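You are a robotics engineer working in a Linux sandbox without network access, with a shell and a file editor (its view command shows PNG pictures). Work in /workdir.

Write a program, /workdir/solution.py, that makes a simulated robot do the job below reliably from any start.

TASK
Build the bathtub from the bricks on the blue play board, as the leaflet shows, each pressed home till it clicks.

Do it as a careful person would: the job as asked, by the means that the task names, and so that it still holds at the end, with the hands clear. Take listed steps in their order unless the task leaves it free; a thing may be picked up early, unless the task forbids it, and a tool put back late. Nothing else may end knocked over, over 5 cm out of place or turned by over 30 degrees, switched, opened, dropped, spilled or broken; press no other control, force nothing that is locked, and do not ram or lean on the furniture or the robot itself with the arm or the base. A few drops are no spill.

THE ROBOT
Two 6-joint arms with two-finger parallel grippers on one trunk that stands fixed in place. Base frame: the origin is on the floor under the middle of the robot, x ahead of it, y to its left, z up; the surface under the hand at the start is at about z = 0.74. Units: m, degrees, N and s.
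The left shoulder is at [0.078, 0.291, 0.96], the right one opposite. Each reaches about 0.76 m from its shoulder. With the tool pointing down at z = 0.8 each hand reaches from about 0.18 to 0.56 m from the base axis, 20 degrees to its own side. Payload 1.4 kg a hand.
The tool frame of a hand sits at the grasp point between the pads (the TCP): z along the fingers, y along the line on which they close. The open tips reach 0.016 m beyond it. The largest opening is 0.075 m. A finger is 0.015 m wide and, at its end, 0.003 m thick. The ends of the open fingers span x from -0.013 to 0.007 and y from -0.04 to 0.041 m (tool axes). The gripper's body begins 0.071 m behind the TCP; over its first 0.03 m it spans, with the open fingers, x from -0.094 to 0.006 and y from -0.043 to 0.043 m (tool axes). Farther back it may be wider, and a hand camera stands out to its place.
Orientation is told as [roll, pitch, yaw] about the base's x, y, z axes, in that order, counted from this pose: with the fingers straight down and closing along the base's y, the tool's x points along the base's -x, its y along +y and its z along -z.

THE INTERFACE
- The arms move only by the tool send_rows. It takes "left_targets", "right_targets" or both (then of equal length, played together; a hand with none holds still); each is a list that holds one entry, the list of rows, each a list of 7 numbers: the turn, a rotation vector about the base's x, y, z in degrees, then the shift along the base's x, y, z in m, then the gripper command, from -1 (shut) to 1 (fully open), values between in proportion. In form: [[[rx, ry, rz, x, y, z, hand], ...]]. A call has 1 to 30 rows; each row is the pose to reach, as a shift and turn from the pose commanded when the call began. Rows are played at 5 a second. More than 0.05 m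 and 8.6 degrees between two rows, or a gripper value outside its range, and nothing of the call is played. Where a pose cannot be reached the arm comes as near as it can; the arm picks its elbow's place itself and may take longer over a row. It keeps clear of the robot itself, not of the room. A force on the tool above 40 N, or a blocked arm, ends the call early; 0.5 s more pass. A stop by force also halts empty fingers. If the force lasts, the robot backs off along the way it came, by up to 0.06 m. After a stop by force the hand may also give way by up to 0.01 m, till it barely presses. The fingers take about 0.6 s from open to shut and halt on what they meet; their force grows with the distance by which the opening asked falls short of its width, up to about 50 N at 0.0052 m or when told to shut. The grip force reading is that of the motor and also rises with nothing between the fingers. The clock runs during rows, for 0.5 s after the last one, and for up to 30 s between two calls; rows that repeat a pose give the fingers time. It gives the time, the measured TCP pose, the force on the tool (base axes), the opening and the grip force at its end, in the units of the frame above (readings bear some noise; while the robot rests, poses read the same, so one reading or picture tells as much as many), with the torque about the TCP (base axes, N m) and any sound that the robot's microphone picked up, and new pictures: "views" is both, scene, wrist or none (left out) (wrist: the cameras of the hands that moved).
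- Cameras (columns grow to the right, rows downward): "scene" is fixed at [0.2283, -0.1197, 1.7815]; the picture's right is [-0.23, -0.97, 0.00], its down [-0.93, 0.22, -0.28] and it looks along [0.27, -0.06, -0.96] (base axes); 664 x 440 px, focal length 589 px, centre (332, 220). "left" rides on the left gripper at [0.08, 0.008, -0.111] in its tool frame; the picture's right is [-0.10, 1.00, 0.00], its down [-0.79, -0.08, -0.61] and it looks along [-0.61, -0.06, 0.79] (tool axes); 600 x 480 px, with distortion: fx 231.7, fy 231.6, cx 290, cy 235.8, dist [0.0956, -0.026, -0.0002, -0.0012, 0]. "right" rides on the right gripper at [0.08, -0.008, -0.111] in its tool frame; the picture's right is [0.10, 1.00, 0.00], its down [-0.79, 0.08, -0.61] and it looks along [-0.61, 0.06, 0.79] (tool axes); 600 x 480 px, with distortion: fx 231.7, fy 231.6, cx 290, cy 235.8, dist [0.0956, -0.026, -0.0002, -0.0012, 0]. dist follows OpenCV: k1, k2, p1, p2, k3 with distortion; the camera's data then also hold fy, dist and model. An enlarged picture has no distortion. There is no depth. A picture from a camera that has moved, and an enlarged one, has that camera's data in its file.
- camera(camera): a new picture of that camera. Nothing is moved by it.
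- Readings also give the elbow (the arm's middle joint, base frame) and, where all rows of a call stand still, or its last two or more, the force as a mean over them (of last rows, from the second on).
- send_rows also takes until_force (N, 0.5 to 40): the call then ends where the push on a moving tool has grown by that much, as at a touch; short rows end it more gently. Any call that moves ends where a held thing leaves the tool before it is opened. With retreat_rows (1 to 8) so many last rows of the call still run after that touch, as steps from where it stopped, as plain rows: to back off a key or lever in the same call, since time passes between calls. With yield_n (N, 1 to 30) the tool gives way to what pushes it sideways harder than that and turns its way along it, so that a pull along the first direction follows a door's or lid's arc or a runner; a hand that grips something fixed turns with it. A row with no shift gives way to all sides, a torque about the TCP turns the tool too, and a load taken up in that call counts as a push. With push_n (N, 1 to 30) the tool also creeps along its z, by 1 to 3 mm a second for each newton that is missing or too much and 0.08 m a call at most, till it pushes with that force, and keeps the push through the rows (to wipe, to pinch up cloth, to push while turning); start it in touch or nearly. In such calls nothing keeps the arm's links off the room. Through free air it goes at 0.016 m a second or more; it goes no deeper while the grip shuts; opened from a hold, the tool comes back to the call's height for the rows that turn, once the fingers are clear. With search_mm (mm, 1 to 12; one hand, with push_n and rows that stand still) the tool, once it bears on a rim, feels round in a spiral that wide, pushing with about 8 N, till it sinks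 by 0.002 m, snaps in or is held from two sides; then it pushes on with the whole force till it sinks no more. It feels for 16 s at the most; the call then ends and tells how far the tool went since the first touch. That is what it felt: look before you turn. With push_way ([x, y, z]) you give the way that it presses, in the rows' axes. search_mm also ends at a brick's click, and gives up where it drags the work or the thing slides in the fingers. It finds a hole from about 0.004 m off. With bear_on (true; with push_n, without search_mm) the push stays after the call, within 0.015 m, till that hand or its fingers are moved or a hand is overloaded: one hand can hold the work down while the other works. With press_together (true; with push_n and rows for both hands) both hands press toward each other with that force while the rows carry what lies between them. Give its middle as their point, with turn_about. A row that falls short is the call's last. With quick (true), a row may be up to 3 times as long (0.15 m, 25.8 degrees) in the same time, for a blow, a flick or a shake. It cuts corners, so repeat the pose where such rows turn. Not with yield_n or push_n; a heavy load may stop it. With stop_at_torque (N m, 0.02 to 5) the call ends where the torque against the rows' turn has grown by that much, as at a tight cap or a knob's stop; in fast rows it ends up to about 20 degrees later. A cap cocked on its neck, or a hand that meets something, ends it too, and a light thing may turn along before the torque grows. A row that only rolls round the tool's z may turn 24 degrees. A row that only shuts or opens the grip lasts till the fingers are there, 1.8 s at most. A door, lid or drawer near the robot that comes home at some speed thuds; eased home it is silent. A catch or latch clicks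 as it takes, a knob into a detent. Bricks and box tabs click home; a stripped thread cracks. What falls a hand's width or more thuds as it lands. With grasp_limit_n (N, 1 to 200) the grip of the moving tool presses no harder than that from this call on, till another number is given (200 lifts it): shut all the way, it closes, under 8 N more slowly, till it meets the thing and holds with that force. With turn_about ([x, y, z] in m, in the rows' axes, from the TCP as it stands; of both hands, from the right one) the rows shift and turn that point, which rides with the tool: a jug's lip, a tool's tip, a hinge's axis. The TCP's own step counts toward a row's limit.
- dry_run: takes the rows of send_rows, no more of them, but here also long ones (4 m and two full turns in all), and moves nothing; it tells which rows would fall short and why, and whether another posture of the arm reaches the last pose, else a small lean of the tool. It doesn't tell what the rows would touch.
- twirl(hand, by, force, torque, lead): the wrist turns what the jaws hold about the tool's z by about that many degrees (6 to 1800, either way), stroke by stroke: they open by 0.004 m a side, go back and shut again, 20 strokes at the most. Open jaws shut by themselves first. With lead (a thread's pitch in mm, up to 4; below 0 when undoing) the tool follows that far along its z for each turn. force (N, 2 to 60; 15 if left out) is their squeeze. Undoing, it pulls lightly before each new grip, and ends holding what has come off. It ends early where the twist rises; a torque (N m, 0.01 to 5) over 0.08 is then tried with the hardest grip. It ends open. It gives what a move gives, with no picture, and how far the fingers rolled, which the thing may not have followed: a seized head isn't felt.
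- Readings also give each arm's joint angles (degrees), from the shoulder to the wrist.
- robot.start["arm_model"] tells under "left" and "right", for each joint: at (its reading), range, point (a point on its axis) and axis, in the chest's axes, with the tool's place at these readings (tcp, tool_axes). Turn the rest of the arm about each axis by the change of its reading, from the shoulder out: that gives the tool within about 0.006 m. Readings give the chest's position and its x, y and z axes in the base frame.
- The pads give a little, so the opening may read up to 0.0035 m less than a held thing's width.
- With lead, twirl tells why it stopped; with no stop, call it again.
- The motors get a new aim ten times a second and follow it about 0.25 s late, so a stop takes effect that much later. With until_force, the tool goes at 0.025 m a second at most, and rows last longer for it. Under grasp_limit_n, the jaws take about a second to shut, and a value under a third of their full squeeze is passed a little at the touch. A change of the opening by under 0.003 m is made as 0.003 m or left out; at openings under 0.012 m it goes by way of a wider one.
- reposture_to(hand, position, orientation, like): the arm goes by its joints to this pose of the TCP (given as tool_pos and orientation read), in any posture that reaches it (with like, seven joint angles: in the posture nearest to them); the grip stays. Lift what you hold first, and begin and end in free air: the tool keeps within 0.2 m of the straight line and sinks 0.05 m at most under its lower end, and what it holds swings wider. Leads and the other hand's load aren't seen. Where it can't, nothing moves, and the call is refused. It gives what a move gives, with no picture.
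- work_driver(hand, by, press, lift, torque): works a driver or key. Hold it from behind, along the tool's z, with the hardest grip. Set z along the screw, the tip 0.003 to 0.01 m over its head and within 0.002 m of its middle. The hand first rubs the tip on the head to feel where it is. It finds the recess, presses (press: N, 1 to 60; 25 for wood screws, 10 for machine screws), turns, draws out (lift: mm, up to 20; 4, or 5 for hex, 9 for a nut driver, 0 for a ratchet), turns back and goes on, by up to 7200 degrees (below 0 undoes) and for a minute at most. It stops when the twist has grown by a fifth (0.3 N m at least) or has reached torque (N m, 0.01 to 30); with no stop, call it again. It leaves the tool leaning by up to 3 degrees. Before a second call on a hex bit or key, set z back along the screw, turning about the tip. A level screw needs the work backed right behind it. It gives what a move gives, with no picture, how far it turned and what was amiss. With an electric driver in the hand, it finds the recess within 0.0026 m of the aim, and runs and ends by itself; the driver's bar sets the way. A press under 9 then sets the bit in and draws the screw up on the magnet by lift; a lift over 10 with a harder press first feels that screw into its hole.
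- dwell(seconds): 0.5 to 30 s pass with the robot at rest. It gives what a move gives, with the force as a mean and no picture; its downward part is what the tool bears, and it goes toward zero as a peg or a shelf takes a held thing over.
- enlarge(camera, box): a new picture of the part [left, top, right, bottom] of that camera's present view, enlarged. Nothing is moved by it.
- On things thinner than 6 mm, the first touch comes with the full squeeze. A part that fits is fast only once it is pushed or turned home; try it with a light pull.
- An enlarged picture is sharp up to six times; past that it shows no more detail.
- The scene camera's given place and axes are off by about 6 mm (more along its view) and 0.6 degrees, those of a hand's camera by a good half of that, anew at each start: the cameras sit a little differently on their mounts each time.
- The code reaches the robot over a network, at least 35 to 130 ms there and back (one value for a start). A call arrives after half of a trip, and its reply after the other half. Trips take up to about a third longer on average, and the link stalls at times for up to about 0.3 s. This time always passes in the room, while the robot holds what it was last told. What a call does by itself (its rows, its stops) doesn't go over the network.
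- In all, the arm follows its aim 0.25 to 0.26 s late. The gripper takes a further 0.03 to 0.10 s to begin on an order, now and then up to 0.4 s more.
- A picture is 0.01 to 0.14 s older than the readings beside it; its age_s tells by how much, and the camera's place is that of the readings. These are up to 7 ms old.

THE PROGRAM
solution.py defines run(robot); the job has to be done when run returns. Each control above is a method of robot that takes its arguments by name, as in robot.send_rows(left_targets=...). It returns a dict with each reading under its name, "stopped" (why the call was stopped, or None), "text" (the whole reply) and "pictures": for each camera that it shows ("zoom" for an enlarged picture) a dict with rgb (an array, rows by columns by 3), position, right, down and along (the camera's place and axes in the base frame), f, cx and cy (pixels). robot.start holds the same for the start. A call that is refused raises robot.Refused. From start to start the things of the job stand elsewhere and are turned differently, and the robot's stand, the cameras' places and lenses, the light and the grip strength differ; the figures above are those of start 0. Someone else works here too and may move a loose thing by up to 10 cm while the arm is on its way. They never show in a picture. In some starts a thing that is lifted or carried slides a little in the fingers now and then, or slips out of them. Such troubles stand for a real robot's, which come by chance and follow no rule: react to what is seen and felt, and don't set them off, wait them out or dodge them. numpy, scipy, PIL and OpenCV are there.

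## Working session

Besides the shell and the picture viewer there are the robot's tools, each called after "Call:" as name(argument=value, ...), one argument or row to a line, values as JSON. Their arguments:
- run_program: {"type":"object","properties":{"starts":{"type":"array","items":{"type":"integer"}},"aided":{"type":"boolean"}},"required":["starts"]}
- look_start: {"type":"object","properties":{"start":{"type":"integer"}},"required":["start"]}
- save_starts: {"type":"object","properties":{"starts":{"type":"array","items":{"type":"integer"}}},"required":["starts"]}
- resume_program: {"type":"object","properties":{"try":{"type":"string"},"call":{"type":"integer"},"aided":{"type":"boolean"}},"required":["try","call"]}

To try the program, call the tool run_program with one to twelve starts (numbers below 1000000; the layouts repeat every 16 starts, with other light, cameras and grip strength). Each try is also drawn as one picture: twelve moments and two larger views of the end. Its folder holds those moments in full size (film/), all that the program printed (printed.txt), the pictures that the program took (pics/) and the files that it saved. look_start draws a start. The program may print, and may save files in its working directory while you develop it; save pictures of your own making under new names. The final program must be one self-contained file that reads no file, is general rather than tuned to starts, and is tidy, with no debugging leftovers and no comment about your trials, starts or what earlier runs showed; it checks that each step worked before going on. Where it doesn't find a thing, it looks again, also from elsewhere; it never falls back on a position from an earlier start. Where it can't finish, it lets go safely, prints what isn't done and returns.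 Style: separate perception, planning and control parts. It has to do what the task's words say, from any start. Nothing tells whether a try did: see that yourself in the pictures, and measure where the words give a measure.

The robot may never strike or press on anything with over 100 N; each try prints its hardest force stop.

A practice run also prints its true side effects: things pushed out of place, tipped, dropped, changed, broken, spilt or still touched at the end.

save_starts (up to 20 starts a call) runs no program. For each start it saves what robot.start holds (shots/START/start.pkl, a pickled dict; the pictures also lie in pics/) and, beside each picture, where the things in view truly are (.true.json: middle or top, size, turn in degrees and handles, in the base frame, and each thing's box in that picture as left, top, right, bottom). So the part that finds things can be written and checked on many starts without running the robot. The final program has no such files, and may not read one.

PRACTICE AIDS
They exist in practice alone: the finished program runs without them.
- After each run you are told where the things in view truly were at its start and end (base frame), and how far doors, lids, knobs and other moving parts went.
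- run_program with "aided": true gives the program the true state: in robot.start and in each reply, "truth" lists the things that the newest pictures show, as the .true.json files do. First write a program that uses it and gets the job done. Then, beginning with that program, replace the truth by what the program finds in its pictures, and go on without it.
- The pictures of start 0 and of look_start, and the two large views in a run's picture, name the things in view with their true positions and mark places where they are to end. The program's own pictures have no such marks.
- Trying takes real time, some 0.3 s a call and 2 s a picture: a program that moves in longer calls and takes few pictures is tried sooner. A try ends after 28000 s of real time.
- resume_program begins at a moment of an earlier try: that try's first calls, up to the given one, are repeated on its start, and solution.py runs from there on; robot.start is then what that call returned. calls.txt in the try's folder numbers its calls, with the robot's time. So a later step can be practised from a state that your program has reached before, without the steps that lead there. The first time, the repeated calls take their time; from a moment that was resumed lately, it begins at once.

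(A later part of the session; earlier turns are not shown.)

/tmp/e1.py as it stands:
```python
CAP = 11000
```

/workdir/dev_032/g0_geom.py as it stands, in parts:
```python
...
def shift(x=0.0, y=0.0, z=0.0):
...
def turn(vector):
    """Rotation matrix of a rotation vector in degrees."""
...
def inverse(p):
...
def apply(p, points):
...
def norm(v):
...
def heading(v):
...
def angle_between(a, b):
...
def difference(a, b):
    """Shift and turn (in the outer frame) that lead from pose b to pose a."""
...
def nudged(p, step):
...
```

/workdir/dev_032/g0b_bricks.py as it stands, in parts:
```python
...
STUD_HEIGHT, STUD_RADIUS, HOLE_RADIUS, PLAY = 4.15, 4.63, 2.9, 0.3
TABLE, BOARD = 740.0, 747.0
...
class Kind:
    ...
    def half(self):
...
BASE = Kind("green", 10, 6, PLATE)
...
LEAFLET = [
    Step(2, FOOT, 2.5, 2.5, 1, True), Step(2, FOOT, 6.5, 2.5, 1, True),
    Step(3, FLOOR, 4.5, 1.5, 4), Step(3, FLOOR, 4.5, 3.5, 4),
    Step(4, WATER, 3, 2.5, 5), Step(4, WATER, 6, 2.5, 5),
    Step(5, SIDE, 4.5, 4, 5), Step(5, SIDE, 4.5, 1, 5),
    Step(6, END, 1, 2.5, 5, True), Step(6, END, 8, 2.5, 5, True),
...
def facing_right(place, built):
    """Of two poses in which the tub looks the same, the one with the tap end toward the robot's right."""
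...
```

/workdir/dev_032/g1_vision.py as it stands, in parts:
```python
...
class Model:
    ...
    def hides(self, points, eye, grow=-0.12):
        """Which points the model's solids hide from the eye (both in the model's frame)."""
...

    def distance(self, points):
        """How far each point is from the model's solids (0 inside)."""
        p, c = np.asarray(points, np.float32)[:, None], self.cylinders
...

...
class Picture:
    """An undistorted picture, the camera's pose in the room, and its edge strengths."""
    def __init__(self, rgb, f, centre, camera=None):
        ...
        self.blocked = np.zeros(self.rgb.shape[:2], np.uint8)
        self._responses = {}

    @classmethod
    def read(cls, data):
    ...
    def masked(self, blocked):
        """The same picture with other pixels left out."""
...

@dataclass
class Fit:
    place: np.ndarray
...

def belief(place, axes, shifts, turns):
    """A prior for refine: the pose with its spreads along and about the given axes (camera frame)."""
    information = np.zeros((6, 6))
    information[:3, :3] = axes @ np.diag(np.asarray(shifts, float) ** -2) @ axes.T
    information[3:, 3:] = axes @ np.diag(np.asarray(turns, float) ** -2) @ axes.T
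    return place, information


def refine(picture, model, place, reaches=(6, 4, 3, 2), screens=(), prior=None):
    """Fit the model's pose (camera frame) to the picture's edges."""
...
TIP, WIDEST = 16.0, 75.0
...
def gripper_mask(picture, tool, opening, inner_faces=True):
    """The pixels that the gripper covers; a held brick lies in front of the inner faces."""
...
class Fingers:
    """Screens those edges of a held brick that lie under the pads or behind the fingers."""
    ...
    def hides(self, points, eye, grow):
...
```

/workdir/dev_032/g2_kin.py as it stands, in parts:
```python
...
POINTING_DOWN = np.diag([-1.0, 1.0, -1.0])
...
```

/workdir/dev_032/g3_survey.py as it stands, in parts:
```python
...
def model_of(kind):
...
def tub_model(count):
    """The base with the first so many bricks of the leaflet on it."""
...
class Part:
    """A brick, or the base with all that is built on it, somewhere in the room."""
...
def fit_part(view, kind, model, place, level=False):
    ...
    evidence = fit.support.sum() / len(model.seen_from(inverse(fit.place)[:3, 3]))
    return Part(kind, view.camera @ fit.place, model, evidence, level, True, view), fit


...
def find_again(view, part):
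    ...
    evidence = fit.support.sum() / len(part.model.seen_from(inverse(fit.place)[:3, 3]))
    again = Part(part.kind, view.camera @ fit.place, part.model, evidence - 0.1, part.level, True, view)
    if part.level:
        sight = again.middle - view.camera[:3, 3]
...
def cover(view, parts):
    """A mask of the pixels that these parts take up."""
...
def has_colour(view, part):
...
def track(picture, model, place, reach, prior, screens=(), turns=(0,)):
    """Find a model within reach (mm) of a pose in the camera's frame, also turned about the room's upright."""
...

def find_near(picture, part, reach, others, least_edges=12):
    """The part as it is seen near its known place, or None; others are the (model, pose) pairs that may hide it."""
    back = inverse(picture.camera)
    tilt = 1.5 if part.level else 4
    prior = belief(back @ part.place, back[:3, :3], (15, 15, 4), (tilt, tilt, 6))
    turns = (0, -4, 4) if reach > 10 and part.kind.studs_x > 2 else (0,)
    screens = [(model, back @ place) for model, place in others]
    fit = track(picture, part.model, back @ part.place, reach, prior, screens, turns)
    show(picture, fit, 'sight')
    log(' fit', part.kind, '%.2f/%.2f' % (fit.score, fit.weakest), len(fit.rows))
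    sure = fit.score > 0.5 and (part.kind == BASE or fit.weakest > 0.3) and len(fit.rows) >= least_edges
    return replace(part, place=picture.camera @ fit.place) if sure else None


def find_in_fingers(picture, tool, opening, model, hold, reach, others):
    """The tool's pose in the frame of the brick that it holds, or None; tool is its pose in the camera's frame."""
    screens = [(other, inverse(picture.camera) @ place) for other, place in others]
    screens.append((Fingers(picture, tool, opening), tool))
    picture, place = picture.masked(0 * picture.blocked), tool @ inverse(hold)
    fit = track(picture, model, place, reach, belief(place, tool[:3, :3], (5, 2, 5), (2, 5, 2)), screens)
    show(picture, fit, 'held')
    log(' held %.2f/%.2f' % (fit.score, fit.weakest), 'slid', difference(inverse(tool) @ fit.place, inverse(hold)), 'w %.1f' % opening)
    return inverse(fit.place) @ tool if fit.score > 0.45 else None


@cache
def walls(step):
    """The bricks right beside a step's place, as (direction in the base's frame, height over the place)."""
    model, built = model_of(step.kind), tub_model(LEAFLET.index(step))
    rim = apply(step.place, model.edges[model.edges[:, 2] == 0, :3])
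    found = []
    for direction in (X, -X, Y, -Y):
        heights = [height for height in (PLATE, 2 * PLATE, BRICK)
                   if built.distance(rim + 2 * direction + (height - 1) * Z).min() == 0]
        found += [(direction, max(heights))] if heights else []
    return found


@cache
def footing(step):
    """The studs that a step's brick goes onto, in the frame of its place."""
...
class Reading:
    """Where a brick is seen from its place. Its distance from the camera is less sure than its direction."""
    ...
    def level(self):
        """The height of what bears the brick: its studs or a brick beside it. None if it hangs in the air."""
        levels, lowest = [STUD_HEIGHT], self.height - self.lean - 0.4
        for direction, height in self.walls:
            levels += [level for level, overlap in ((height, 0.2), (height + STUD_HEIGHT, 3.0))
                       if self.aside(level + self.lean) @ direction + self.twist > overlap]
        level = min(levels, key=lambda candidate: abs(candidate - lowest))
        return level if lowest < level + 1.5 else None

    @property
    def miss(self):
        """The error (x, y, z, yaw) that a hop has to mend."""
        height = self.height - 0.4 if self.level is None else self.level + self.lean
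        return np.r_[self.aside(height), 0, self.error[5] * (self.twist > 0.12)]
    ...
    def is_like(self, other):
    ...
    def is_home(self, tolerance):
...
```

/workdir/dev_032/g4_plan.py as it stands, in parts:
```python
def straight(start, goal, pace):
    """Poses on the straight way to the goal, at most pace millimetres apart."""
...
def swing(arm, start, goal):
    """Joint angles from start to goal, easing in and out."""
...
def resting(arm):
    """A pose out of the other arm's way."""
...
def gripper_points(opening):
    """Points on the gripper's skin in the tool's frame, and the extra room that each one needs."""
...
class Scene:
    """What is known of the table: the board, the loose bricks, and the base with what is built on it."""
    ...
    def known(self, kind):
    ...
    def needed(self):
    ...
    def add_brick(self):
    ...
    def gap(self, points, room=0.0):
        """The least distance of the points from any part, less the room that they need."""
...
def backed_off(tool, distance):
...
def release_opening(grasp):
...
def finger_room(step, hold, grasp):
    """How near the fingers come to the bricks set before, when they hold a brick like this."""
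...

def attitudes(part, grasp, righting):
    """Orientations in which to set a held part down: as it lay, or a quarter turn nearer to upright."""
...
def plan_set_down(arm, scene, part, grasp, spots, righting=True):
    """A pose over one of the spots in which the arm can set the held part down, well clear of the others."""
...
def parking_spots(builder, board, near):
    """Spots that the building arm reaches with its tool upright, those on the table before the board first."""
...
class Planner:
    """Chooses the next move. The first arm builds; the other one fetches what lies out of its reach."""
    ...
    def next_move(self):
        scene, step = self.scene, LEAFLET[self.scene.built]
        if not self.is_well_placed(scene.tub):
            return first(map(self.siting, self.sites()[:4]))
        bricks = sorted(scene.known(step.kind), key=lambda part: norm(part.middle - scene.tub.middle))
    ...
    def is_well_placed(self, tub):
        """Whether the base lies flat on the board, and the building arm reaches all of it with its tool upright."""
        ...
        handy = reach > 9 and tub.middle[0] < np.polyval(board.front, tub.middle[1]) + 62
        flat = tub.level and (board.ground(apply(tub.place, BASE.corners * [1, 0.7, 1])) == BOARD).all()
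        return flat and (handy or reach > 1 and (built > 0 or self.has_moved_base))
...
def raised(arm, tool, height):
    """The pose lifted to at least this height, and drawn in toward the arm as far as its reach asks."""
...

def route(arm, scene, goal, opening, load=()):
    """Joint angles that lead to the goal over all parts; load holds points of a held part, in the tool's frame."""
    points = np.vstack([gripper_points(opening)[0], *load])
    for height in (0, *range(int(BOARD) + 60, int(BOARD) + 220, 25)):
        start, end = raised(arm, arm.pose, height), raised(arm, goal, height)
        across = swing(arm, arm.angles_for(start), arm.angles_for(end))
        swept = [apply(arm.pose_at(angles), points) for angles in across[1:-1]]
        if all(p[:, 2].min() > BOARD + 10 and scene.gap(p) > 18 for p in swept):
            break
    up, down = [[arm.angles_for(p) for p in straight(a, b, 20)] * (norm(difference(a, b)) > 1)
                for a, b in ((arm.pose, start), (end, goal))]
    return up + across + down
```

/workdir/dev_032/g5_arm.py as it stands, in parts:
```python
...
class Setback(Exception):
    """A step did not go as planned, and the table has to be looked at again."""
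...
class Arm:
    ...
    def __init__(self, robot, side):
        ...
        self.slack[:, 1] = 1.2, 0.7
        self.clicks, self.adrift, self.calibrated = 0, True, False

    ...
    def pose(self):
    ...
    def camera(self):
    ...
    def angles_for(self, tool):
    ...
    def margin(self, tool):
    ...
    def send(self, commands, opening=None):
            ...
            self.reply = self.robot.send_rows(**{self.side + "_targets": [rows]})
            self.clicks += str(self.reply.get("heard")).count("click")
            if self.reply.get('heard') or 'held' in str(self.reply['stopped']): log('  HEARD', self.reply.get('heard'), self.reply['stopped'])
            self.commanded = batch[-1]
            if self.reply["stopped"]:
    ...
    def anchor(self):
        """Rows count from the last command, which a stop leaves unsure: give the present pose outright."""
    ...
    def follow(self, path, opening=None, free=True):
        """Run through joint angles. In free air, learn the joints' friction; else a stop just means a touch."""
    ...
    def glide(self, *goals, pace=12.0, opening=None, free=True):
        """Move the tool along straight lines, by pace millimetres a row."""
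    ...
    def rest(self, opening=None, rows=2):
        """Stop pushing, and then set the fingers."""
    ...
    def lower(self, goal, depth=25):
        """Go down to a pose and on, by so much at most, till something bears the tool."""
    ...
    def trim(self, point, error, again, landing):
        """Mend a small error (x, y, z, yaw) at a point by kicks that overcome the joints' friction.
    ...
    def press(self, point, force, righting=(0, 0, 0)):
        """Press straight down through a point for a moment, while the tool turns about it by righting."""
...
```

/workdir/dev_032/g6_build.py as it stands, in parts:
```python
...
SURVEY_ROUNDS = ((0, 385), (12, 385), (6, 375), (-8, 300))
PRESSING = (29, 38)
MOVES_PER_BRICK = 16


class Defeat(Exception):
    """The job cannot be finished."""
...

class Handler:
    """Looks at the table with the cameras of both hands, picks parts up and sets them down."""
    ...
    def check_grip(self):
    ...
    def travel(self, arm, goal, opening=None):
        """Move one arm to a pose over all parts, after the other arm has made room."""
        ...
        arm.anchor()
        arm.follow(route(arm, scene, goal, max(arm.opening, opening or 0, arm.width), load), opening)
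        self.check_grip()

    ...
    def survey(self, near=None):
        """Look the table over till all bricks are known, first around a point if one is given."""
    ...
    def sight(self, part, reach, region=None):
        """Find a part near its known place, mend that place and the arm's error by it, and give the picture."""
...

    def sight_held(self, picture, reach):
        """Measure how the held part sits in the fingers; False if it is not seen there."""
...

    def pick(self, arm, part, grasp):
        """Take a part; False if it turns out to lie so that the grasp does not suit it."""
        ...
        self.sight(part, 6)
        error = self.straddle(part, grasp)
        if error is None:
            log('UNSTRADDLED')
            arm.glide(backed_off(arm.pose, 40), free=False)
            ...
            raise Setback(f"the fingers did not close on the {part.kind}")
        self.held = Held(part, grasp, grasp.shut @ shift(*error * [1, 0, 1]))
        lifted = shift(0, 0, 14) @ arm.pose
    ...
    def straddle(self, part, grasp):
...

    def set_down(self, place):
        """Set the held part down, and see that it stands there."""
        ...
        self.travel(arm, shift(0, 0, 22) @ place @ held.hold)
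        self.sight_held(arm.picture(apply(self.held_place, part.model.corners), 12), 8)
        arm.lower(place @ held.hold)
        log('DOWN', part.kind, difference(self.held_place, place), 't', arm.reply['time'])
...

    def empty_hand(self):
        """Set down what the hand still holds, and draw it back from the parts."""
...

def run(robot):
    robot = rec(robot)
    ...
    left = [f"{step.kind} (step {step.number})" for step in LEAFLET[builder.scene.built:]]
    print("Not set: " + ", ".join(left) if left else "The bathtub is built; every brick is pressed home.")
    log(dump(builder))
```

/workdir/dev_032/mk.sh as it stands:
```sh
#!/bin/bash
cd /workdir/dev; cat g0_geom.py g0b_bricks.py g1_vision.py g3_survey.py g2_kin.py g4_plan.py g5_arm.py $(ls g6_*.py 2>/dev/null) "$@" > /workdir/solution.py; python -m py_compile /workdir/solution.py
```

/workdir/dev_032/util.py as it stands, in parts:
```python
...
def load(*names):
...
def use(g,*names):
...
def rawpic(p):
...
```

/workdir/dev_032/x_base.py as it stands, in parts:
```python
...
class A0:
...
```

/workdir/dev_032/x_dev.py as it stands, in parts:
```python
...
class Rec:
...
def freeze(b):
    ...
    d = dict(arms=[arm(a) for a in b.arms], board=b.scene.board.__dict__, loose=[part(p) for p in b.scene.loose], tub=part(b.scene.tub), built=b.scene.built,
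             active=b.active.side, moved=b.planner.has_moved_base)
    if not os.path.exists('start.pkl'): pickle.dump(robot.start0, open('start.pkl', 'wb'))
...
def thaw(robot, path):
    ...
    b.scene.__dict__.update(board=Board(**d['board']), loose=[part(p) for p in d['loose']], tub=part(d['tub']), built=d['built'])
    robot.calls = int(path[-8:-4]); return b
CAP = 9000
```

```bash
cd /workdir/dev; python - <<'E'
import re
def sub(f, a, b):
    s=open(f).read(); assert s.count(a)==1, (f, a, s.count(a)); open(f,'w').write(s.replace(a,b))
# ---- g1
f='g1_vision.py'
sub(f,'''    def distance(self, points):
        """How far each point''','''    def facing(self, eye):
        """The model without the edges that are hidden from this eye."""
        other = copy(self)
        other.edges = self.edges[~self.hides(self.edges[:, :3], eye)]
        return other

    def distance(self, points):
        """How far each point''')
sub(f,'''        self._responses = {}

    @classmethod''','''        self.token, self._responses = object(), {}

    @classmethod''')
sub(f,'''def belief(place, axes, shifts, turns):
    """A prior for refine: the pose with its spreads along and about the given axes (camera frame)."""
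    information = np.zeros((6, 6))
    information[:3, :3] = axes @ np.diag(np.asarray(shifts, float) ** -2) @ axes.T
    information[3:, 3:] = axes @ np.diag(np.asarray(turns, float) ** -2) @ axes.T
    return place, information
''','''def belief(place, axes, shifts, turns, pivot=None):
    """A prior for refine: the pose with its spreads along and about axes through a pivot (camera frame)."""
    lever = np.eye(6)
    if pivot is not None:
        lever[:3, 3:] = np.radians(np.cross(np.eye(3), pivot - place[:3, 3])).T
    scaled = np.kron(np.eye(2), axes.T) @ lever / np.r_[shifts, turns][:, None]
    return place, scaled.T @ scaled
''')
# ---- g3
f='g3_survey.py'
sub(f,"evidence, level, True, view), fit","evidence, level, True, view.token), fit")
sub(f,"part.level, True, view)\n","part.level, True, view.token)\n")
s=open(f).read()
a=s.index('def find_near('); b=s.index('@cache\ndef walls(')
s=s[:a]+'''def find_near(picture, part, reach, others, least_edges=12):
    """The part as it is seen near its known place, or None; others are the (model, pose) pairs that may hide it."""
    back = inverse(picture.camera)
    if apply(back @ part.place, part.model.centre)[2] < 40:
        return None
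    tilt = 1.5 if part.level else 4
    prior = belief(back @ part.place, back[:3, :3], (15, 15, 4), (tilt, tilt, 6))
    turns = (0, -4, 4) if reach > 10 and part.kind.studs_x > 2 else (0,)
    screens = [(model, back @ place) for model, place in others]
    fit = track(picture, part.model, back @ part.place, reach, prior, screens, turns)
    found = replace(part, place=picture.camera @ fit.place)
    show(picture, fit, 'sight')
    log(' fit', part.kind, '%.2f/%.2f' % (fit.score, fit.weakest), len(fit.rows), '' if part.kind == BASE or has_colour(picture, found) else 'NOCOLOUR')
    if fit.score < (0.57 if reach > 10 else 0.5) or len(fit.rows) < least_edges:
        return None
    return found if part.kind == BASE or fit.weakest > 0.3 and (reach < 10 or has_colour(picture, found)) else None


@dataclass
class Held:
    """A part in the fingers: the tool's pose in the part's frame, as last seen and as first gripped."""

    part: Part
    grasp: object
    hold: np.ndarray
    anchor: np.ndarray
    perched: bool = False


def find_in_fingers(picture, tool, opening, held, spreads, others):
    """The tool's pose in the held part's frame, or None; tool is its pose in the camera's frame.

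    A picture tells little of a small brick's distance and lean. But the pads keep it square, and as a rule
    where they took it, within these spreads along the tool's axes."""
    model = held.part.model.facing(apply(held.anchor, inverse(tool)[:3, 3] * [1, 0, 1]))
    screens = [(other, inverse(picture.camera) @ place) for other, place in others]
    screens.append((Fingers(picture, tool, opening), tool))
    picture, place = picture.masked(0 * picture.blocked), tool @ inverse(held.hold)
    gripped = belief(tool @ inverse(held.anchor), tool[:3, :3], spreads, (0.2, 0.8, 0.2), apply(tool, 12 * Z))
    fit = refine(picture, model, place, (8, 6, 4, 3, 2, 2), screens, gripped)
    if fit.score < 0.8:
        free = track(picture, model, place, 10, belief(place, tool[:3, :3], (3, 1, 3), (1, 5, 1)), screens)
        again = refine(picture, model, free.place, (4, 3, 2, 2), screens, gripped)
        log('  free %.2f again %.2f first %.2f' % (free.score, again.score, fit.score))
        fit = max((fit, 0.0), (again, 0.02), (free, 0.15), key=lambda entry: entry[0].score - entry[1])[0]
    show(picture, fit, 'held')
    log(' held %.2f/%.2f' % (fit.score, fit.weakest), 'slid', difference(inverse(tool) @ fit.place, inverse(held.anchor)), 'w %.1f' % opening)
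    return inverse(fit.place) @ tool if fit.score > 0.52 else None


def height_on_tub(picture, step, tub):
    """How high a step's brick stands over its place, if it is seen squarely there; the tub's model is without it."""
    seat, model = inverse(picture.camera) @ tub.place @ step.place, model_of(step.kind)
    screens = [(tub.model, inverse(picture.camera) @ tub.place)]
    prior = belief(seat @ shift(0, 0, 2), seat[:3, :3], (0.04, 0.04, 4), (0.5, 1, 0.2))
    fit = max((refine(picture, model, seat @ shift(0, 0, height), (6, 4, 3, 2), screens, prior) for height in (0, 2, 4)),
              key=lambda option: option.score)
    height = apply(inverse(seat), fit.place[:3, 3])[2]
    show(picture, fit, 'seated')
    log(' seated %.2f height %.2f' % (fit.score, height), len(fit.rows))
    return height if fit.score > 0.55 and -2 < height < 6 else None


'''+s[b:]
open(f,'w').write(s)
sub(f,'''        """The height of what bears the brick: its studs or a brick beside it. None if it hangs in the air."""
        levels, lowest = [STUD_HEIGHT], self.height - self.lean - 0.4
''','''        """The height of what is most likely to bear the brick: its studs or a brick beside it."""
        levels = [STUD_HEIGHT]
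''')
sub(f,'''        level = min(levels, key=lambda candidate: abs(candidate - lowest))
        return level if lowest < level + 1.5 else None
''','''        return min(levels, key=lambda level: abs(self.height - self.lean - 0.4 - level))

    @property
    def clearance(self):
        """How high the brick seems to hang over that level."""
        return self.height - self.lean - 0.4 - self.level
''')
sub(f,"height = self.height - 0.4 if self.level is None else self.level + self.lean","height = self.height - 0.4 if self.clearance > 4.5 else self.level + self.lean")
# ---- g4
f='g4_plan.py'
sub(f,'''def attitudes(part, grasp, righting):''','''@cache
def tamping_poses(step, built):
    """Poses in the base's frame in which the shut fingertips rest on a step's brick, right over its footing."""
    tub, studs = Scene(tub=Part(BASE, pose(), tub_model(built))), footing(step)
    top = step.place @ shift(*studs.mean(0) + (step.kind.height + STUD_HEIGHT + TIP) * Z)
    yaws = [yaw for yaw in range(0, 360, 90) if np.ptp(studs @ turn(yaw * Z), axis=0) @ (X - Y) > -1]
    for offset in (1.5, -1.5):
        poses = [top @ pose(turn(yaw * Z) @ POINTING_DOWN) @ shift(offset, 0, 0) for yaw in yaws]
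        poses = [tool for tool in poses if tub.gap(apply(backed_off(tool, 4), gripper_points(0)[0])) > 2.5]
        if poses:
            break
    return poses


def plan_tamping(arm, scene, step):
    """The handiest of these poses that the arm reaches, or None."""
    poses = [tool for tool in tamping_poses(step, max(scene.built, LEAFLET.index(step) + 1))
             if min(arm.margin(backed_off(scene.tub.place @ tool, distance)) for distance in (0, 25)) > 0.5]
    return min(poses, key=lambda tool: angle_between(tool[:3, 0], -Y), default=None)


def attitudes(part, grasp, righting):''')
sub(f,'''        if not self.is_well_placed(scene.tub):
            return''','''        if scene.built <= 2 and not self.is_well_placed(scene.tub):
            return''')
sub(f,"BASE.corners * [1, 0.7, 1]","BASE.corners * [1, 0.6 if built else 0.7, 1]")
s=open(f).read()
a=s.index('def route(')
s=s[:a]+'''def route(arm, scene, goal, opening, load=()):
    """Joint angles that lead clear of all parts, and those that lead on over them to the goal.

    The load holds points of a held part, in the tool's frame."""
    points = np.vstack([gripper_points(opening)[0], gripper_points(0)[0], *load])
    for height in (0, *range(int(BOARD) + 60, int(BOARD) + 220, 25)):
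        start, end = raised(arm, arm.pose, height), raised(arm, goal, height)
        across = swing(arm, arm.angles_for(start), arm.angles_for(end))
        swept = [apply(tool, points) for tool in (start, *map(arm.pose_at, across[1:-1]))]
        if all(p[:, 2].min() > BOARD + 10 and scene.gap(p) > 18 for p in swept):
            break
    up, down = [[arm.angles_for(p) for p in straight(a, b, 20)] * (norm(difference(a, b)) > 1)
                for a, b in ((arm.pose, start), (end, goal))]
    return up, across + down
'''
open(f,'w').write(s)
# ---- g5
f='g5_arm.py'
sub(f,"self.clicks, self.adrift, self.calibrated = 0, True, False","self.clicks, self.pops, self.adrift, self.calibrated = 0, 0, True, False")
sub(f,'''count("click")
''','''count("click")
            self.pops += str(self.reply.get("heard")).count("pop")
''')
E
python - <<'E'
s=open('/workdir/dev/g6_build.py').read()
def sub(a,b):
    global s
    assert s.count(a)==1,(a,s.count(a)); s=s.replace(a,b)
sub('''PRESSING = (29, 38)
MOVES_PER_BRICK = 16
''','''PRESSING, TAMPING = (29, 38), (24, 36)
JUST_GRIPPED, CARRIED = (3, 0.5, 0.1), (0.15, 0.5, 4)
FLUSH = 1.5
MOVES_PER_BRICK, SEARCHES = 16, 3
''')
a=s.index('@dataclass\nclass Held'); b=s.index('class Handler')
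s=s[:a]+s[b:]
sub('''        arm.follow(route(arm, scene, goal, max(arm.opening, opening or 0, arm.width), load), opening)
''','''        clear, onward = route(arm, scene, goal, max(arm.opening, opening or 0, arm.width), load)
        if clear and opening is not None:
            arm.follow(clear)
            clear = []
        arm.follow(clear + onward, opening)
''')
a=s.index('    def sight_held'); b=s.index('    def pick(')
s=s[:a]+'''    def sight_held(self, picture=None, spreads=CARRIED):
        """Measure how the held part sits in the fingers; False if it is not seen there."""
        arm, held, tub = self.active, self.held, self.scene.tub
        picture = picture or arm.picture(apply(self.held_place, held.part.model.corners), 8)
        others = [(tub.model, tub.place)] if tub not in (None, held.part) else []
        hold = find_in_fingers(picture, arm.tool_in_camera, arm.width, held, spreads, others)
        if hold is not None:
            held.hold = hold
        return hold is not None

'''+s[b:]
sub('''        error = self.straddle(part, grasp)
        if error is None:
''','''        if not self.home_in(part, grasp.hold, (1.8, 1.5 if grasp.by_studs else 3.5, 1.4), grasp.lands):
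''')
a=s.index('        self.held = Held(part, grasp, grasp.shut @'); b=s.index('    def set_down')
s=s[:a]+'''        error = difference(inverse(part.place @ grasp.hold) @ arm.pose, pose())
        hold = grasp.shut @ nudged(pose(), error * [1, 0, 1, 0, 1, 0])
        self.held = Held(part, grasp, hold, hold)
        self.sight_held(spreads=JUST_GRIPPED)
        self.held.anchor = self.held.hold
        lifted = shift(0, 0, 14) @ arm.pose
        arm.glide(lifted, backed_off(lifted, 12), pace=13)
        return True

    def home_in(self, part, hold, allowed, lands, region=None):
        """Bring the tool to a pose in a part's frame; False if its error stays larger than allowed."""
        arm = self.active
        arm.glide(shift(0, 0, -2.5 * lands) @ part.place @ hold, pace=6, free=False)
        for attempt in range(7):
            self.sight(part, 6, region)
            error = apply(inverse(part.place @ hold), arm.pose[:3, 3])
            log('  at', error)
            if (np.abs(error) < allowed + attempt * np.array([0.2, 0.15, 0.2])).all():
                return True
            miss = difference(arm.pose, part.place @ hold)
            arm.trim(arm.pose[:3, 3], 0.7 * np.r_[miss[:3], 0], False, lands)
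        return False

'''+s[b:]
sub("        self.sight_held(arm.picture(apply(self.held_place, part.model.corners), 12), 8)\n","        self.sight_held()\n")
a=s.index('    def empty_hand'); b=s.index('def run(')
s=s[:a]+'''    def let_go(self):
        """Let go of the held brick on the tub, and raise the hand."""
        arm, held, self.held = self.active, self.held, None
        self.scene.loose.remove(held.part)
        arm.rest(release_opening(held.grasp), rows=3)
        arm.glide(shift(0, 0, 26) @ arm.pose, pace=9, free=False)

    def empty_hand(self):
        """Put down what the hand still holds, and draw it back. A brick that the studs may hold stays on them."""
        arm, held = self.active, self.held
        if held is not None:
            arm.rest(0)
            if self.grip_is_empty:
                held.part.lost, self.held = True, None
            elif held.perched:
                arm.lower(arm.pose)
                self.let_go()
            else:
                arm.glide(shift(0, 0, 25) @ arm.pose, free=False)
                spots = parking_spots(self.right, self.scene.board, arm.pose[:3, 3]) * (held.part.kind != BASE)
                place = plan_set_down(arm, self.scene, held.part, held.grasp, spots)
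                return self.set_down(held.part.place if place is None else place)
        if arm.pose[2, 3] < BOARD + 140:
            arm.glide(backed_off(arm.pose, 35), free=False)


class Builder(Handler):
    """Works through the leaflet with the right arm."""

    def __init__(self, robot):
        super().__init__(robot)
        self.planner, self.setbacks = Planner(self.arms, self.scene), (Setback, robot.Refused)
        self.fastened, self.searches = 0, 0

    @property
    def unclicked(self):
        """How many bricks on the tub are not home: each clicks as it goes home, and pops if it comes loose again."""
        return self.scene.built - sum(arm.clicks - arm.pops for arm in self.arms)

    def over_seat(self, step, height, shy=0.0):
        """The tool's pose with the held brick over its place, shy of the bricks beside it."""
        away = -shy * sum((direction for direction, _ in walls(step)), np.zeros(3))
        return self.scene.tub.place @ shift(*away + height * Z) @ step.place @ self.held.hold

    def around(self, step):
        """The corners of the region around a step's place."""
        x, y = np.maximum(step.kind.half[:2] + 2, 38)
        return apply(self.scene.tub.place @ step.place, list(product((-x, x), (-y, y), (0, 20))))

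    def gauge(self, step, reach):
        """Where the held brick is from its place, seen in one picture of both."""
        tub = self.scene.tub
        self.check_grip()
        region = np.vstack([self.around(step), apply(self.held_place, self.held.part.model.corners)])
        picture = self.sight(tub, reach, region)
        if not self.sight_held(picture) and reach > 8:
            raise Setback(f"the {step.kind} does not sit in the fingers as it should")
        reading = Reading(step, tub.place, self.held_place, picture.camera[:3, 3])
        log(' gauge', reading.error, 'h %.2f x %.2f lean %.2f' % (reading.centred_height, reading.across, reading.lean), 'level', reading.level, 't', self.right.reply['time'])
        return reading

    def set_brick(self, step):
        """Bring the held brick onto its studs, press it home and let go."""
        arm, held, scene = self.right, self.held, self.scene
        log('SET', step.kind)
        self.travel(arm, self.over_seat(step, max(scene.tub.model.high[2] - step.place[2, 3], 0) + 12, 2))
        self.gauge(step, 20)
        for _ in range(6):
            if finger_room(step, held.hold, held.grasp) < 0.3 or angle_between(held.hold[:3, 2], -Z) > 7:
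                raise Setback(f"the {step.kind} has slid in the fingers")
            self.approach(step)
            held.perched = True
            if self.seat(step):
                self.let_go()
                return scene.add_brick()
            if self.is_caught(step):
                self.let_go()
                return self.adopt(step)
            held.perched = False
            log('ANEW')
        raise Setback(f"the {step.kind} would not go onto its studs")

    def approach(self, step):
        """Lower the held brick onto its place in stages."""
        arm = self.right
        wall = max([STUD_HEIGHT] + [height for _, height in walls(step)])
        for height in (wall + 6, STUD_HEIGHT + 6) if wall > 10 else (wall + 5,):
            arm.glide(self.over_seat(step, height, 2.5 if wall > 10 else 0.6), free=False)
            if height > wall:
                arm.anchor()
            self.gauge(step, 5)
        arm.glide(self.over_seat(step, -1, 0.3), pace=5, free=False)

    def seat(self, step):
        """Hop the held brick about till the studs enter it, and press it; whether it clicked home."""
        arm, last, action, presses, stuck, clicked, doubt = self.right, None, None, 0, 0, False, 1.5
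        for _ in range(26):
            reading = self.gauge(step, 4)
            if clicked and reading.is_home(2.3):
                return True
            if action == "hop":
                presses, stuck = (presses, stuck + 1) if reading.is_like(last) else (0, 0)
            if action == "lower" and reading.height > last.height - 1:
                doubt = reading.clearance + 1
            on_studs = reading.on_studs(0.2 * min(stuck, 3))
            if reading.astray and not on_studs or presses > 3 or presses > 1 and reading.is_home(FLUSH):
                return False
            if on_studs and (action != "press" or presses == 1 and reading.centred_height < 3.7):
                action, presses, clicks = "press", presses + 1, arm.clicks
                arm.press(reading.middle, PRESSING[presses > 1], -reading.error[3:])
                clicked |= arm.clicks > clicks
            elif reading.clearance > doubt:
                action = "lower"
                arm.glide(self.over_seat(step, -1), pace=5, free=False)
            else:
                feeling = np.r_[0.45 * turn(137 * presses * Z)[0, :2], 0, 0] * (presses > 1)
                again, action = action == "hop" and reading.level == last.level, "hop"
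                log('   hop', reading.miss + feeling, 'lift %.2f' % arm.lift, arm.slack[:, 3:].ravel())
                arm.trim(reading.place[:3, 3], reading.miss + feeling, again, True)
            last = reading
        return False

    def is_caught(self, step):
        """Whether the studs hold the held brick: lifted a little, it does not come away from the tub."""
        arm, before = self.right, self.gauge(step, 4)
        if before.is_home(FLUSH) or before.height > 9:
            return before.is_home(FLUSH)
        start = arm.pose
        arm.glide(shift(0, 0, 10) @ start, pace=5, free=False)
        caught = self.gauge(step, 6).height < before.height + 2.5
        log('CAUGHT' if caught else 'FREE', difference(arm.pose, start))
        if caught:
            arm.lower(start, 12)
        return caught

    def hover(self, step):
        """Hold the shut fingers over a step's place. Give their pose on its brick, and a picture of the place."""
        tub, tool = self.scene.tub, plan_tamping(self.right, self.scene, step)
        if tool is None:
            raise Setback(f"the place of the {step.kind} is out of reach")
        self.travel(self.right, backed_off(tub.place @ tool, 25), 0)
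        return tool, self.sight(tub, 20, self.around(step))

    def tamp(self, step, tool, force):
        """Press a step's brick with the shut fingertips that hover over it; whether something was heard."""
        arm, tub = self.right, self.scene.tub
        sounds = arm.clicks + arm.pops
        log('TAMP', step.kind, LEAFLET.index(step), 'unclicked', self.unclicked, 'call', arm.robot.calls)
        arm.glide(backed_off(tub.place @ tool, 9), pace=8, free=False)
        self.sight(tub, 6, self.around(step))
        if self.home_in(tub, tool, (2.2, 1.6, 5), True, self.around(step)):
            arm.press(apply(arm.pose, TIP * Z), force)
        arm.glide(shift(0, 0, 25) @ arm.pose, pace=9, free=False)
        return arm.clicks + arm.pops > sounds

    def adopt(self, step):
        """See to a brick that may be on the tub but has not clicked: tamp it home, or else list it as a loose one."""
        scene = self.scene
        brick = Part(step.kind, scene.tub.place @ step.place, model_of(step.kind))
        scene.loose.append(brick)
        log('ADOPT', step.kind)
        for force in (*TAMPING, None):
            tool, picture = self.hover(step)
            height = height_on_tub(picture, step, scene.tub)
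            if height is None or height < FLUSH or force is None:
                break
            self.tamp(step, tool, force)
        scene.loose.remove(brick)
        if height is not None and height < FLUSH:
            return scene.add_brick()
        brick.place = scene.tub.place @ shift(0, 0, STUD_HEIGHT) @ step.place
        brick = find_near(picture, brick, 25, [(scene.tub.model, scene.tub.place)], least_edges=40)
        scene.loose += [brick] * (brick is not None)

    def fasten(self):
        """Tamp the bricks that were set last, till all are known to be home."""
        scene = self.scene
        log('DONE', scene.built, 'unclicked', self.unclicked, 't', self.right.reply['time'], 'call', self.right.robot.calls, 'rt %.0f' % (time.time() - T0))
        if self.unclicked > 0:
            steps = [step for step in reversed(LEAFLET[:scene.built]) if plan_tamping(self.right, scene, step) is not None]
            for force, step in product(TAMPING, steps[:5]):
                for _ in range(4):
                    if self.unclicked <= 0 or not self.tamp(step, self.hover(step)[0], force):
                        break
            log('FASTENED unclicked', self.unclicked)
        self.fastened = scene.built

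    def advance(self):
        """Make the next move that the job needs."""
        scene, planner, step = self.scene, self.planner, LEAFLET[self.scene.built]
        if not scene.known(step.kind):
            raise Setback(f"the {step.kind} is not in sight")
        move = planner.next_move()
        if move is None:
            planner.failures.clear()
            raise Setback(f"no grasp leads on toward setting the {step.kind}")
        move.part.place = move.start
        planner.failures[move.arm, move.grasp] += 1
        if not self.pick(move.arm, move.part, move.grasp):
            return
        if move.goal is None:
            self.set_brick(step)
        else:
            self.set_down(move.goal)
        if move.part is scene.tub:
            scene.tub.place, planner.has_moved_base = facing_right(scene.tub.place, scene.built), True
        planner.failures.clear()

    def recover(self):
        """Empty the hand and look again: first where the hand is, and at last on the tub for the next brick."""
        scene, near = self.scene, None
        if scene.board is not None:
            near = self.active.pose[:3, 3]
            self.empty_hand()
        for _ in range(SEARCHES):
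            self.survey(near)
            wanted = [step for step in LEAFLET[scene.built:][:1] if step.kind in scene.missing]
            if wanted and scene.known(BASE) and plan_tamping(self.right, scene, wanted[0]) is not None:
                self.adopt(wanted[0])
            unseen = [kind for kind in scene.needed[:2] if not scene.known(kind)]
            if not unseen:
                return
        raise Defeat(f"the {unseen[0]} is nowhere to be seen")

    def build(self):
        """Set all bricks, with a new look at the table after each setback."""
        moves, in_doubt = 0, True
        while self.fastened < len(LEAFLET):
            built = self.scene.built
            try:
                if in_doubt:
                    self.recover()
                    in_doubt = False
                log('== call', self.right.robot.calls, 'cpu %.0f rt %.0f' % (time.process_time(), time.time() - T0), freeze(self))
                if self.fastened < self.scene.built:
                    self.fasten()
                else:
                    self.advance()
            except self.setbacks as setback:
                print(f"Looking again, because {setback}.")
                log('SETBACK call', self.right.robot.calls)
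                in_doubt = True
            moves = moves + 1 if self.scene.built == built else 0
            if moves >= MOVES_PER_BRICK:
                raise Defeat("no move leads on")

    def withdraw(self):
        """Empty the hand and take it away from the table."""
        for action in [self.empty_hand] * (self.held is not None) + [lambda: self.travel(self.right, resting(self.right))]:
            try:
                action()
            except self.setbacks as setback:
                print(f"While drawing back, {setback}.")


'''+s[b:]
sub('''    print("Not set: " + ", ".join(left) if left else "The bathtub is built; every brick is pressed home.")
''','''    if left:
        print("Not set: " + ", ".join(left))
    if builder.unclicked > 0:
        print(f"Not heard to click home: {builder.unclicked} of the bricks on the tub.")
    elif not left:
        print("The bathtub is built; every brick has clicked home.")
''')
open('/workdir/dev/g6_build.py','w').write(s)
s=open('/workdir/dev/x_dev.py').read()
sub("active=b.active.side,","fastened=b.fastened, active=b.active.side,")
sub("    robot.calls = int(path","    b.fastened = d.get('fastened', d['built'])\n    if 'fastened' not in d: b.right.clicks = d['built']; b.left.clicks = 0\n    robot.calls = int(path")
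open('/workdir/dev/x_dev.py','w').write(s)
E
cd /workdir/dev; ./mk.sh x_dev.py /tmp/e.py /tmp/e1.py; cat util.py; cat > /tmp/b/t1.py <<'E'
import sys; sys.path.insert(0,'/workdir/dev')
from util import *
L=use(globals(),*ALL)
for i,s in enumerate(LEAFLET):
    print(i,s.kind,[ (int(heading(p[:3,0])), ) for p in tamping_poses(s,i+1)], len(tamping_poses(s,18)), [len(tamping_poses(s,b)) for b in range(i+1,19)])
E
python /tmp/b/t1.py
```

```text
import pickle,sys,glob,os
sys.path.insert(0,'/workdir/dev')
from mont import mont
def load(*names):
    src=''.join(open(f'/workdir/dev/{n}.py').read() for n in names)
    import types
    m=types.ModuleType('lib'); sys.modules['lib']=m
    m.__dict__.update(log=lambda *a:0,show=lambda *a:0); exec(compile(src,'lib','exec'),m.__dict__); return m
import cv2,numpy as np
def draw(pic,rows,place,sup=None,img=None,s=1,col=(255,255,0)):
    img=cv2.resize(pic.rgb,None,fx=s,fy=s,interpolation=cv2.INTER_CUBIC) if img is None else img
    px=(pic.project(rows[:,:3]@place[:3,:3].T+place[:3,3])+.5)*s-.5
    for i,p in enumerate(px):
        if abs(p).max()>1e4: continue
        c=col if sup is None or sup[i]>.4 else (255,0,0)
        cv2.circle(img,tuple((p*16).round().astype(int)),10,c,-1,cv2.LINE_AA,4)
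    return img
def use(g,*names):
    L=load(*names); g.update({k:v for k,v in L.__dict__.items() if not k.startswith('__')}); return L
np.set_printoptions(suppress=True,linewidth=200,precision=2)
import json
from PIL import Image
def rawpic(p):
    p=p[:-4] if p.endswith('.png') else p
    d=json.load(open(p+'.json')); d['rgb']=np.array(Image.open(p+'.png').convert('RGB')); return d
ALL=('g0_geom','g0b_bricks','g1_vision','g3_survey','g2_kin','g4_plan','g5_arm')
def names(g): return {'green base':g['BASE'],'yellow':g['FOOT'],'white two-by-eight':g['FLOOR'],'blue two':g['WATER'],'white one-by-six':g['SIDE'],'white one-by-four':g['END'],'pink':g['BATHER'],'brown':g['TRAY'],'purple':g['SOAP'],'grey one':g['PIPE'],'red':g['HOT'],'blue round':g['COLD'],'grey two':g['SPOUT']}
0 yellow 2x4 brick [(-90,), (89,)] 0 [2, 2, 0, 0, 0, 0, 0, 0, 0, 0, 0, 0, 0, 0, 0, 0, 0, 0]
1 yellow 2x4 brick [(-90,), (89,)] 0 [2, 0, 0, 0, 0, 0, 0, 0, 0, 0, 0, 0, 0, 0, 0, 0, 0]
2 white 2x8 plate [(180,), (0,)] 0 [2, 2, 0, 0, 0, 0, 0, 0, 0, 0, 0, 0, 0, 0, 0, 0]
3 white 2x8 plate [(180,), (0,)] 0 [2, 0, 0, 0, 0, 0, 0, 0, 0, 0, 0, 0, 0, 0, 0]
4 blue 2x3 plate [(180,), (0,)] 0 [2, 2, 2, 2, 2, 2, 0, 0, 0, 0, 0, 0, 0, 0]
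5 blue 2x3 plate [(180,), (0,)] 0 [2, 2, 2, 2, 2, 2, 0, 0, 0, 0, 0, 0, 0]
6 white 1x6 brick [(180,), (0,)] 1 [2, 2, 2, 2, 2, 2, 2, 2, 2, 2, 2, 1]
7 white 1x6 brick [(180,), (0,)] 1 [2, 2, 2, 2, 2, 2, 2, 2, 2, 2, 1]
8 white 1x4 brick [(-90,), (89,)] 2 [2, 2, 2, 2, 2, 2, 2, 2, 2, 2]
9 white 1x4 brick [(-90,), (89,)] 0 [2, 2, 2, 2, 0, 0, 0, 0, 0]
10 pink 2x2 round brick [(180,), (-90,), (0,), (89,)] 4 [4, 4, 4, 4, 4, 4, 4, 4]
11 brown 1x4 plate [(-90,), (89,)] 0 [2, 0, 0, 0, 0, 0, 0]
12 purple 1x2 brick [(-90,), (89,)] 0 [2, 2, 2, 2, 2, 0]
13 grey 1x2 brick [(-90,), (89,)] 0 [2, 2, 2, 0, 0]
14 blue 1x1 round brick [(180,), (-90,), (0,), (89,)] 1 [4, 4, 2, 1]
15 red 1x1 round brick [(180,), (-90,), (0,), (89,)] 1 [4, 2, 1]
16 grey 1x2 brick [(-90,), (89,)] 0 [2, 0]
17 grey 2x2 brick [(-90,), (89,)] 2 [2]
```

```bash
cd /workdir/dev; grep -c "def tamp" g6_build.py; python - <<'E'
f='/workdir/dev/g4_plan.py'
s=open(f).read()
a='''    top = step.place @ shift(*studs.mean(0) + (step.kind.height + STUD_HEIGHT + TIP) * Z)
    yaws = [yaw for yaw in range(0, 360, 90) if np.ptp(studs @ turn(yaw * Z), axis=0) @ (X - Y) > -1]
    for offset in (1.5, -1.5):
        poses = [top @ pose(turn(yaw * Z) @ POINTING_DOWN) @ shift(offset, 0, 0) for yaw in yaws]
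'''
b='''    top = step.place @ shift(*studs.mean(0) + (step.kind.height + STUD_HEIGHT) * Z)
    yaws = [yaw for yaw in range(0, 360, 90) if np.ptp(studs @ turn(yaw * Z), axis=0) @ (X - Y) > -1]
    for offset, roll in ((1.5, 0), (-1.5, 0), (1.5, 10), (1.5, -10)):
        poses = [top @ pose(turn(yaw * Z) @ POINTING_DOWN @ turn(roll * X)) @ shift(offset, 0, -TIP) for yaw in yaws]
'''
assert a in s; open(f,'w').write(s.replace(a,b))
E
python /tmp/b/t1.py | tail -8
cat > /tmp/b/t2.py <<'E'
import sys; sys.path.insert(0,'/workdir/dev')
from util import *
L=use(globals(),*ALL)
from itertools import groupby
E=[]
for f in sorted(glob.glob('/tmp/rp/032_*.pkl')): E+=pickle.load(open(f,'rb'))
out=[]
L.log=lambda *a: out.append(a)
R={};S={}
for (run,seq),g in groupby(E,key=lambda e:(e['run'],e['seq'])):
    g=list(g); step=LEAFLET[g[0]['step']]
    if int(run[-2:])%2!=int(sys.argv[1]): continue
    held=Held(Part(step.kind,pose(),model_of(step.kind)),None,g[0]['hold0'],g[0]['hold0'])
    for k,e in enumerate([g[0],g[0]]+g[1:][-2:]):
        pic=Picture.read(rawpic(e['pic'])); pic.camera=e['cam']; out.clear()
        h=find_in_fingers(pic,e['tic'],e['width'],held,(3,.5,.1) if k==0 else (.15,.5,4),[(tub_model(e['step']),e['tub'])])
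        if h is not None: held.hold=h
        if k==0: held.anchor=held.hold
        sc=float(out[-1][0].split()[1].split('/')[0]); fr=[float(x) for x in out[0][0].split()[1::2]] if len(out)>1 else None
        S.setdefault(e['step'],[]).append((sc,(fr[0]-max(fr[1:])) if fr else 0))
    if e['clicks'] and abs(e['h'])<2 and abs(e['error'][2])<3.3:
        r=Reading(step,e['tub'],e['cam']@e['tic']@inverse(held.hold),e['cam'][:3,3]); R.setdefault(e['step'],[]).append((r.centred_height,r.across,r.height,r.lean,*r.error[3:]))
for k in sorted(S):
    s=np.array(S[k]); r=np.array(R.get(k,[[0]*7]))
    print(k,'score %.2f min %.2f'%(s[:,0].mean(),s[:,0].min()),'free gain max %.2f n>.15 %d'%(s[:,1].max(),(s[:,1]>.15).sum()),'| h %.1f..%.1f x<%.2f z %.1f..%.1f lean<%.1f'%(r[:,0].min(),r[:,0].max(),r[:,1].max(),r[:,2].min(),r[:,2].max(),r[:,3].max()))
E
python /tmp/b/t2.py 0 > /tmp/o0.txt & python /tmp/b/t2.py 1 > /tmp/o1.txt; wait; cat /tmp/o0.txt /tmp/o1.txt
```

```text
1
10 pink 2x2 round brick [(180,), (-90,), (0,), (89,)] 4 [4, 4, 4, 4, 4, 4, 4, 4]
11 brown 1x4 plate [(-90,), (89,)] 0 [2, 0, 0, 0, 0, 0, 0]
12 purple 1x2 brick [(-90,), (89,)] 1 [2, 2, 2, 2, 2, 1]
13 grey 1x2 brick [(-90,), (89,)] 0 [2, 2, 2, 0, 0]
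14 blue 1x1 round brick [(180,), (-90,), (0,), (89,)] 1 [4, 4, 2, 1]
15 red 1x1 round brick [(180,), (-90,), (0,), (89,)] 1 [4, 2, 1]
16 grey 1x2 brick [(-90,), (89,)] 0 [2, 0]
17 grey 2x2 brick [(-90,), (89,)] 2 [2]
6 score 0.81 min 0.76 free gain max 0.05 n>.15 0 | h -0.0..0.0 x<0.11 z 0.1..0.3 lean<0.0
7 score 0.78 min 0.73 free gain max 0.05 n>.15 0 | h 0.1..0.5 x<0.22 z -0.5..0.2 lean<0.5
8 score 0.77 min 0.71 free gain max 0.06 n>.15 0 | h -0.2..0.2 x<0.39 z -0.3..1.1 lean<0.2
9 score 0.79 min 0.74 free gain max 0.02 n>.15 0 | h -0.1..0.2 x<0.19 z 0.0..0.6 lean<0.1
10 score 0.75 min 0.71 free gain max 0.03 n>.15 0 | h 0.0..0.4 x<0.13 z -0.7..0.1 lean<0.2
11 score 0.76 min 0.70 free gain max 0.03 n>.15 0 | h -0.0..0.3 x<0.37 z -0.3..0.2 lean<0.1
12 score 0.69 min 0.63 free gain max 0.08 n>.15 0 | h 0.1..0.7 x<0.14 z -0.0..0.9 lean<0.1
13 score 0.69 min 0.64 free gain max 0.22 n>.15 2 | h -0.6..0.3 x<0.06 z 0.4..2.1 lean<0.2
14 score 0.74 min 0.48 free gain max 0.13 n>.15 0 | h -0.2..-0.0 x<0.12 z -0.5..0.2 lean<0.0
15 score 0.72 min 0.63 free gain max 0.39 n>.15 1 | h 0.0..0.3 x<0.16 z 0.5..1.4 lean<0.0
16 score 0.71 min 0.64 free gain max 0.09 n>.15 0 | h -0.4..-0.4 x<0.06 z 0.8..0.8 lean<0.2
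17 score 0.76 min 0.73 free gain max 0.18 n>.15 1 | h -0.1..-0.1 x<0.46 z -0.3..-0.3 lean<-0.2
6 score 0.83 min 0.79 free gain max 0.01 n>.15 0 | h -0.0..0.1 x<0.08 z -0.1..0.3 lean<0.1
7 score 0.79 min 0.75 free gain max 0.02 n>.15 0 | h 0.0..0.2 x<0.23 z -0.0..0.2 lean<0.2
8 score 0.80 min 0.75 free gain max 0.02 n>.15 0 | h -0.2..0.1 x<0.15 z 0.0..0.8 lean<0.2
9 score 0.78 min 0.66 free gain max 0.05 n>.15 0 | h -0.2..0.1 x<0.21 z 0.0..0.6 lean<0.2
10 score 0.74 min 0.67 free gain max 0.10 n>.15 0 | h 0.1..0.6 x<0.12 z -1.5..0.0 lean<0.1
11 score 0.74 min 0.64 free gain max 0.09 n>.15 0 | h 0.0..0.3 x<0.47 z -0.3..0.4 lean<0.1
12 score 0.70 min 0.64 free gain max 0.37 n>.15 2 | h -0.7..0.5 x<0.31 z -0.3..1.6 lean<0.2
13 score 0.72 min 0.65 free gain max 0.07 n>.15 0 | h 0.3..0.4 x<0.29 z -0.0..0.9 lean<0.1
14 score 0.76 min 0.73 free gain max 0.18 n>.15 1 | h -0.4..0.5 x<0.19 z -2.3..1.0 lean<0.0
15 score 0.71 min 0.63 free gain max 0.08 n>.15 0 | h -0.2..-0.0 x<0.31 z 0.3..1.1 lean<0.0
16 score 0.72 min 0.67 free gain max 0.08 n>.15 0 | h -0.2..0.3 x<0.09 z -0.3..0.9 lean<0.1
17 score 0.69 min 0.37 free gain max 0.02 n>.15 0 | h 0.3..0.3 x<0.21 z -0.0..-0.0 lean<0.0
```

```bash
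cat > /tmp/b/t3.py <<'E'
import sys; sys.path.insert(0,'/workdir/dev')
from util import *
L=use(globals(),*ALL)
from itertools import groupby
E=[]
for f in sorted(glob.glob('/tmp/rp/032_*.pkl')): E+=pickle.load(open(f,'rb'))
out=[]
L.log=lambda *a: out.append(a)
S={};N={}
for (run,seq),g in groupby(E,key=lambda e:(e['run'],e['seq'])):
    g=list(g); e=g[0]; i=e['step']
    pic=Picture.read(rawpic(e['pic'])); pic.camera=e['cam']; pic.blocked=gripper_mask(pic,e['tic'],e['width'])
    hp=Part(LEAFLET[i].kind,e['cam']@e['tic']@inverse(e['hold']),model_of(LEAFLET[i].kind)); pic.blocked|=cover(pic,[hp])
    for j,D in ((i-1,S),(i,N)):
        h=height_on_tub(pic,LEAFLET[j],Part(BASE,e['tub'],tub_model(j))); w=out[-1][0].split()
        if out[-1][1]>30: D.setdefault(j,[]).append((float(w[1]),float(w[3])))
for D in (S,N):
  for k in sorted(D):
    s=np.array(D[k]); print(k,len(s),'score %.2f..%.2f med %.2f'%(s[:,0].min(),s[:,0].max(),np.median(s[:,0])),'h %.1f..%.1f'%(s[:,1].min(),s[:,1].max()))
E
python /tmp/b/t3.py; ls /workdir/runs/032_start47/*.pkl | grep /s0 | tail -12; grep -E "DONE|HEARD|== call" /workdir/runs/032_start47/out.txt | sed -n '/DONE 12/,/DONE 14/p'; grep -E "DONE|HEARD|== call" /workdir/runs/032_start43/out.txt | sed -n '/DONE 12/,/DONE 14/p'
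```

```text
5 10 score 0.86..0.89 med 0.86 h -0.0..0.1
6 9 score 0.89..0.92 med 0.91 h -0.1..0.1
7 9 score 0.81..0.86 med 0.85 h 0.1..0.2
8 2 score 0.92..0.92 med 0.92 h 0.0..0.0
9 9 score 0.89..0.92 med 0.90 h -0.1..0.1
10 9 score 0.87..0.89 med 0.88 h -0.1..0.0
11 9 score 0.76..0.85 med 0.80 h 0.1..0.9
12 10 score 0.83..0.88 med 0.86 h 0.2..0.7
13 14 score 0.77..0.91 med 0.85 h -0.1..0.5
14 7 score 0.85..0.88 med 0.87 h -0.1..0.5
15 5 score 0.79..0.83 med 0.81 h -0.1..0.3
16 3 score 0.81..0.85 med 0.82 h -0.3..2.1
6 3 score 0.67..0.80 med 0.71 h 1.7..5.4
7 5 score 0.38..0.66 med 0.63 h -1.1..1.0
8 9 score 0.43..0.68 med 0.58 h 1.4..2.5
9 6 score 0.51..0.78 med 0.64 h 1.4..2.2
10 2 score 0.36..0.52 med 0.44 h 0.9..3.0
11 4 score 0.29..0.49 med 0.41 h 1.0..1.4
13 9 score 0.32..0.59 med 0.51 h -2.6..6.0
14 13 score 0.30..0.51 med 0.40 h -0.7..6.3
15 9 score 0.36..0.55 med 0.45 h -1.8..4.7
16 2 score 0.27..0.57 med 0.42 h -0.1..3.9
17 1 score 0.53..0.53 med 0.53 h 1.2..1.2
/workdir/runs/032_start47/s0486.pkl
/workdir/runs/032_start47/s0502.pkl
/workdir/runs/032_start47/s0524.pkl
/workdir/runs/032_start47/s0610.pkl
/workdir/runs/032_start47/s0636.pkl
/workdir/runs/032_start47/s0653.pkl
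/workdir/runs/032_start47/s0680.pkl
/workdir/runs/032_start47/s0697.pkl
/workdir/runs/032_start47/s0796.pkl
/workdir/runs/032_start47/s0814.pkl
/workdir/runs/032_start47/s0830.pkl
/workdir/runs/032_start47/s0856.pkl
DONE 12 clicks 1 t 650.3 call 486 rt 2783
== call 486 cpu 52 rt 2783 
== call 502 cpu 53 rt 2841 
  HEARD click, pop None
DONE 13 clicks 1 t 698.0 call 524 rt 2969
== call 524 cpu 55 rt 2969 
  HEARD click None
DONE 14 clicks 1 t 793.4 call 610 rt 3527
DONE 12 clicks 1 t 735.9 call 592 rt 3314
== call 592 cpu 59 rt 3314 
== call 612 cpu 60 rt 3381 
  HEARD click None
  HEARD pop None
DONE 13 clicks 1 t 793.9 call 640 rt 3601
== call 640 cpu 62 rt 3601 
  HEARD click None
DONE 14 clicks 1 t 913.0 call 756 rt 4355
```

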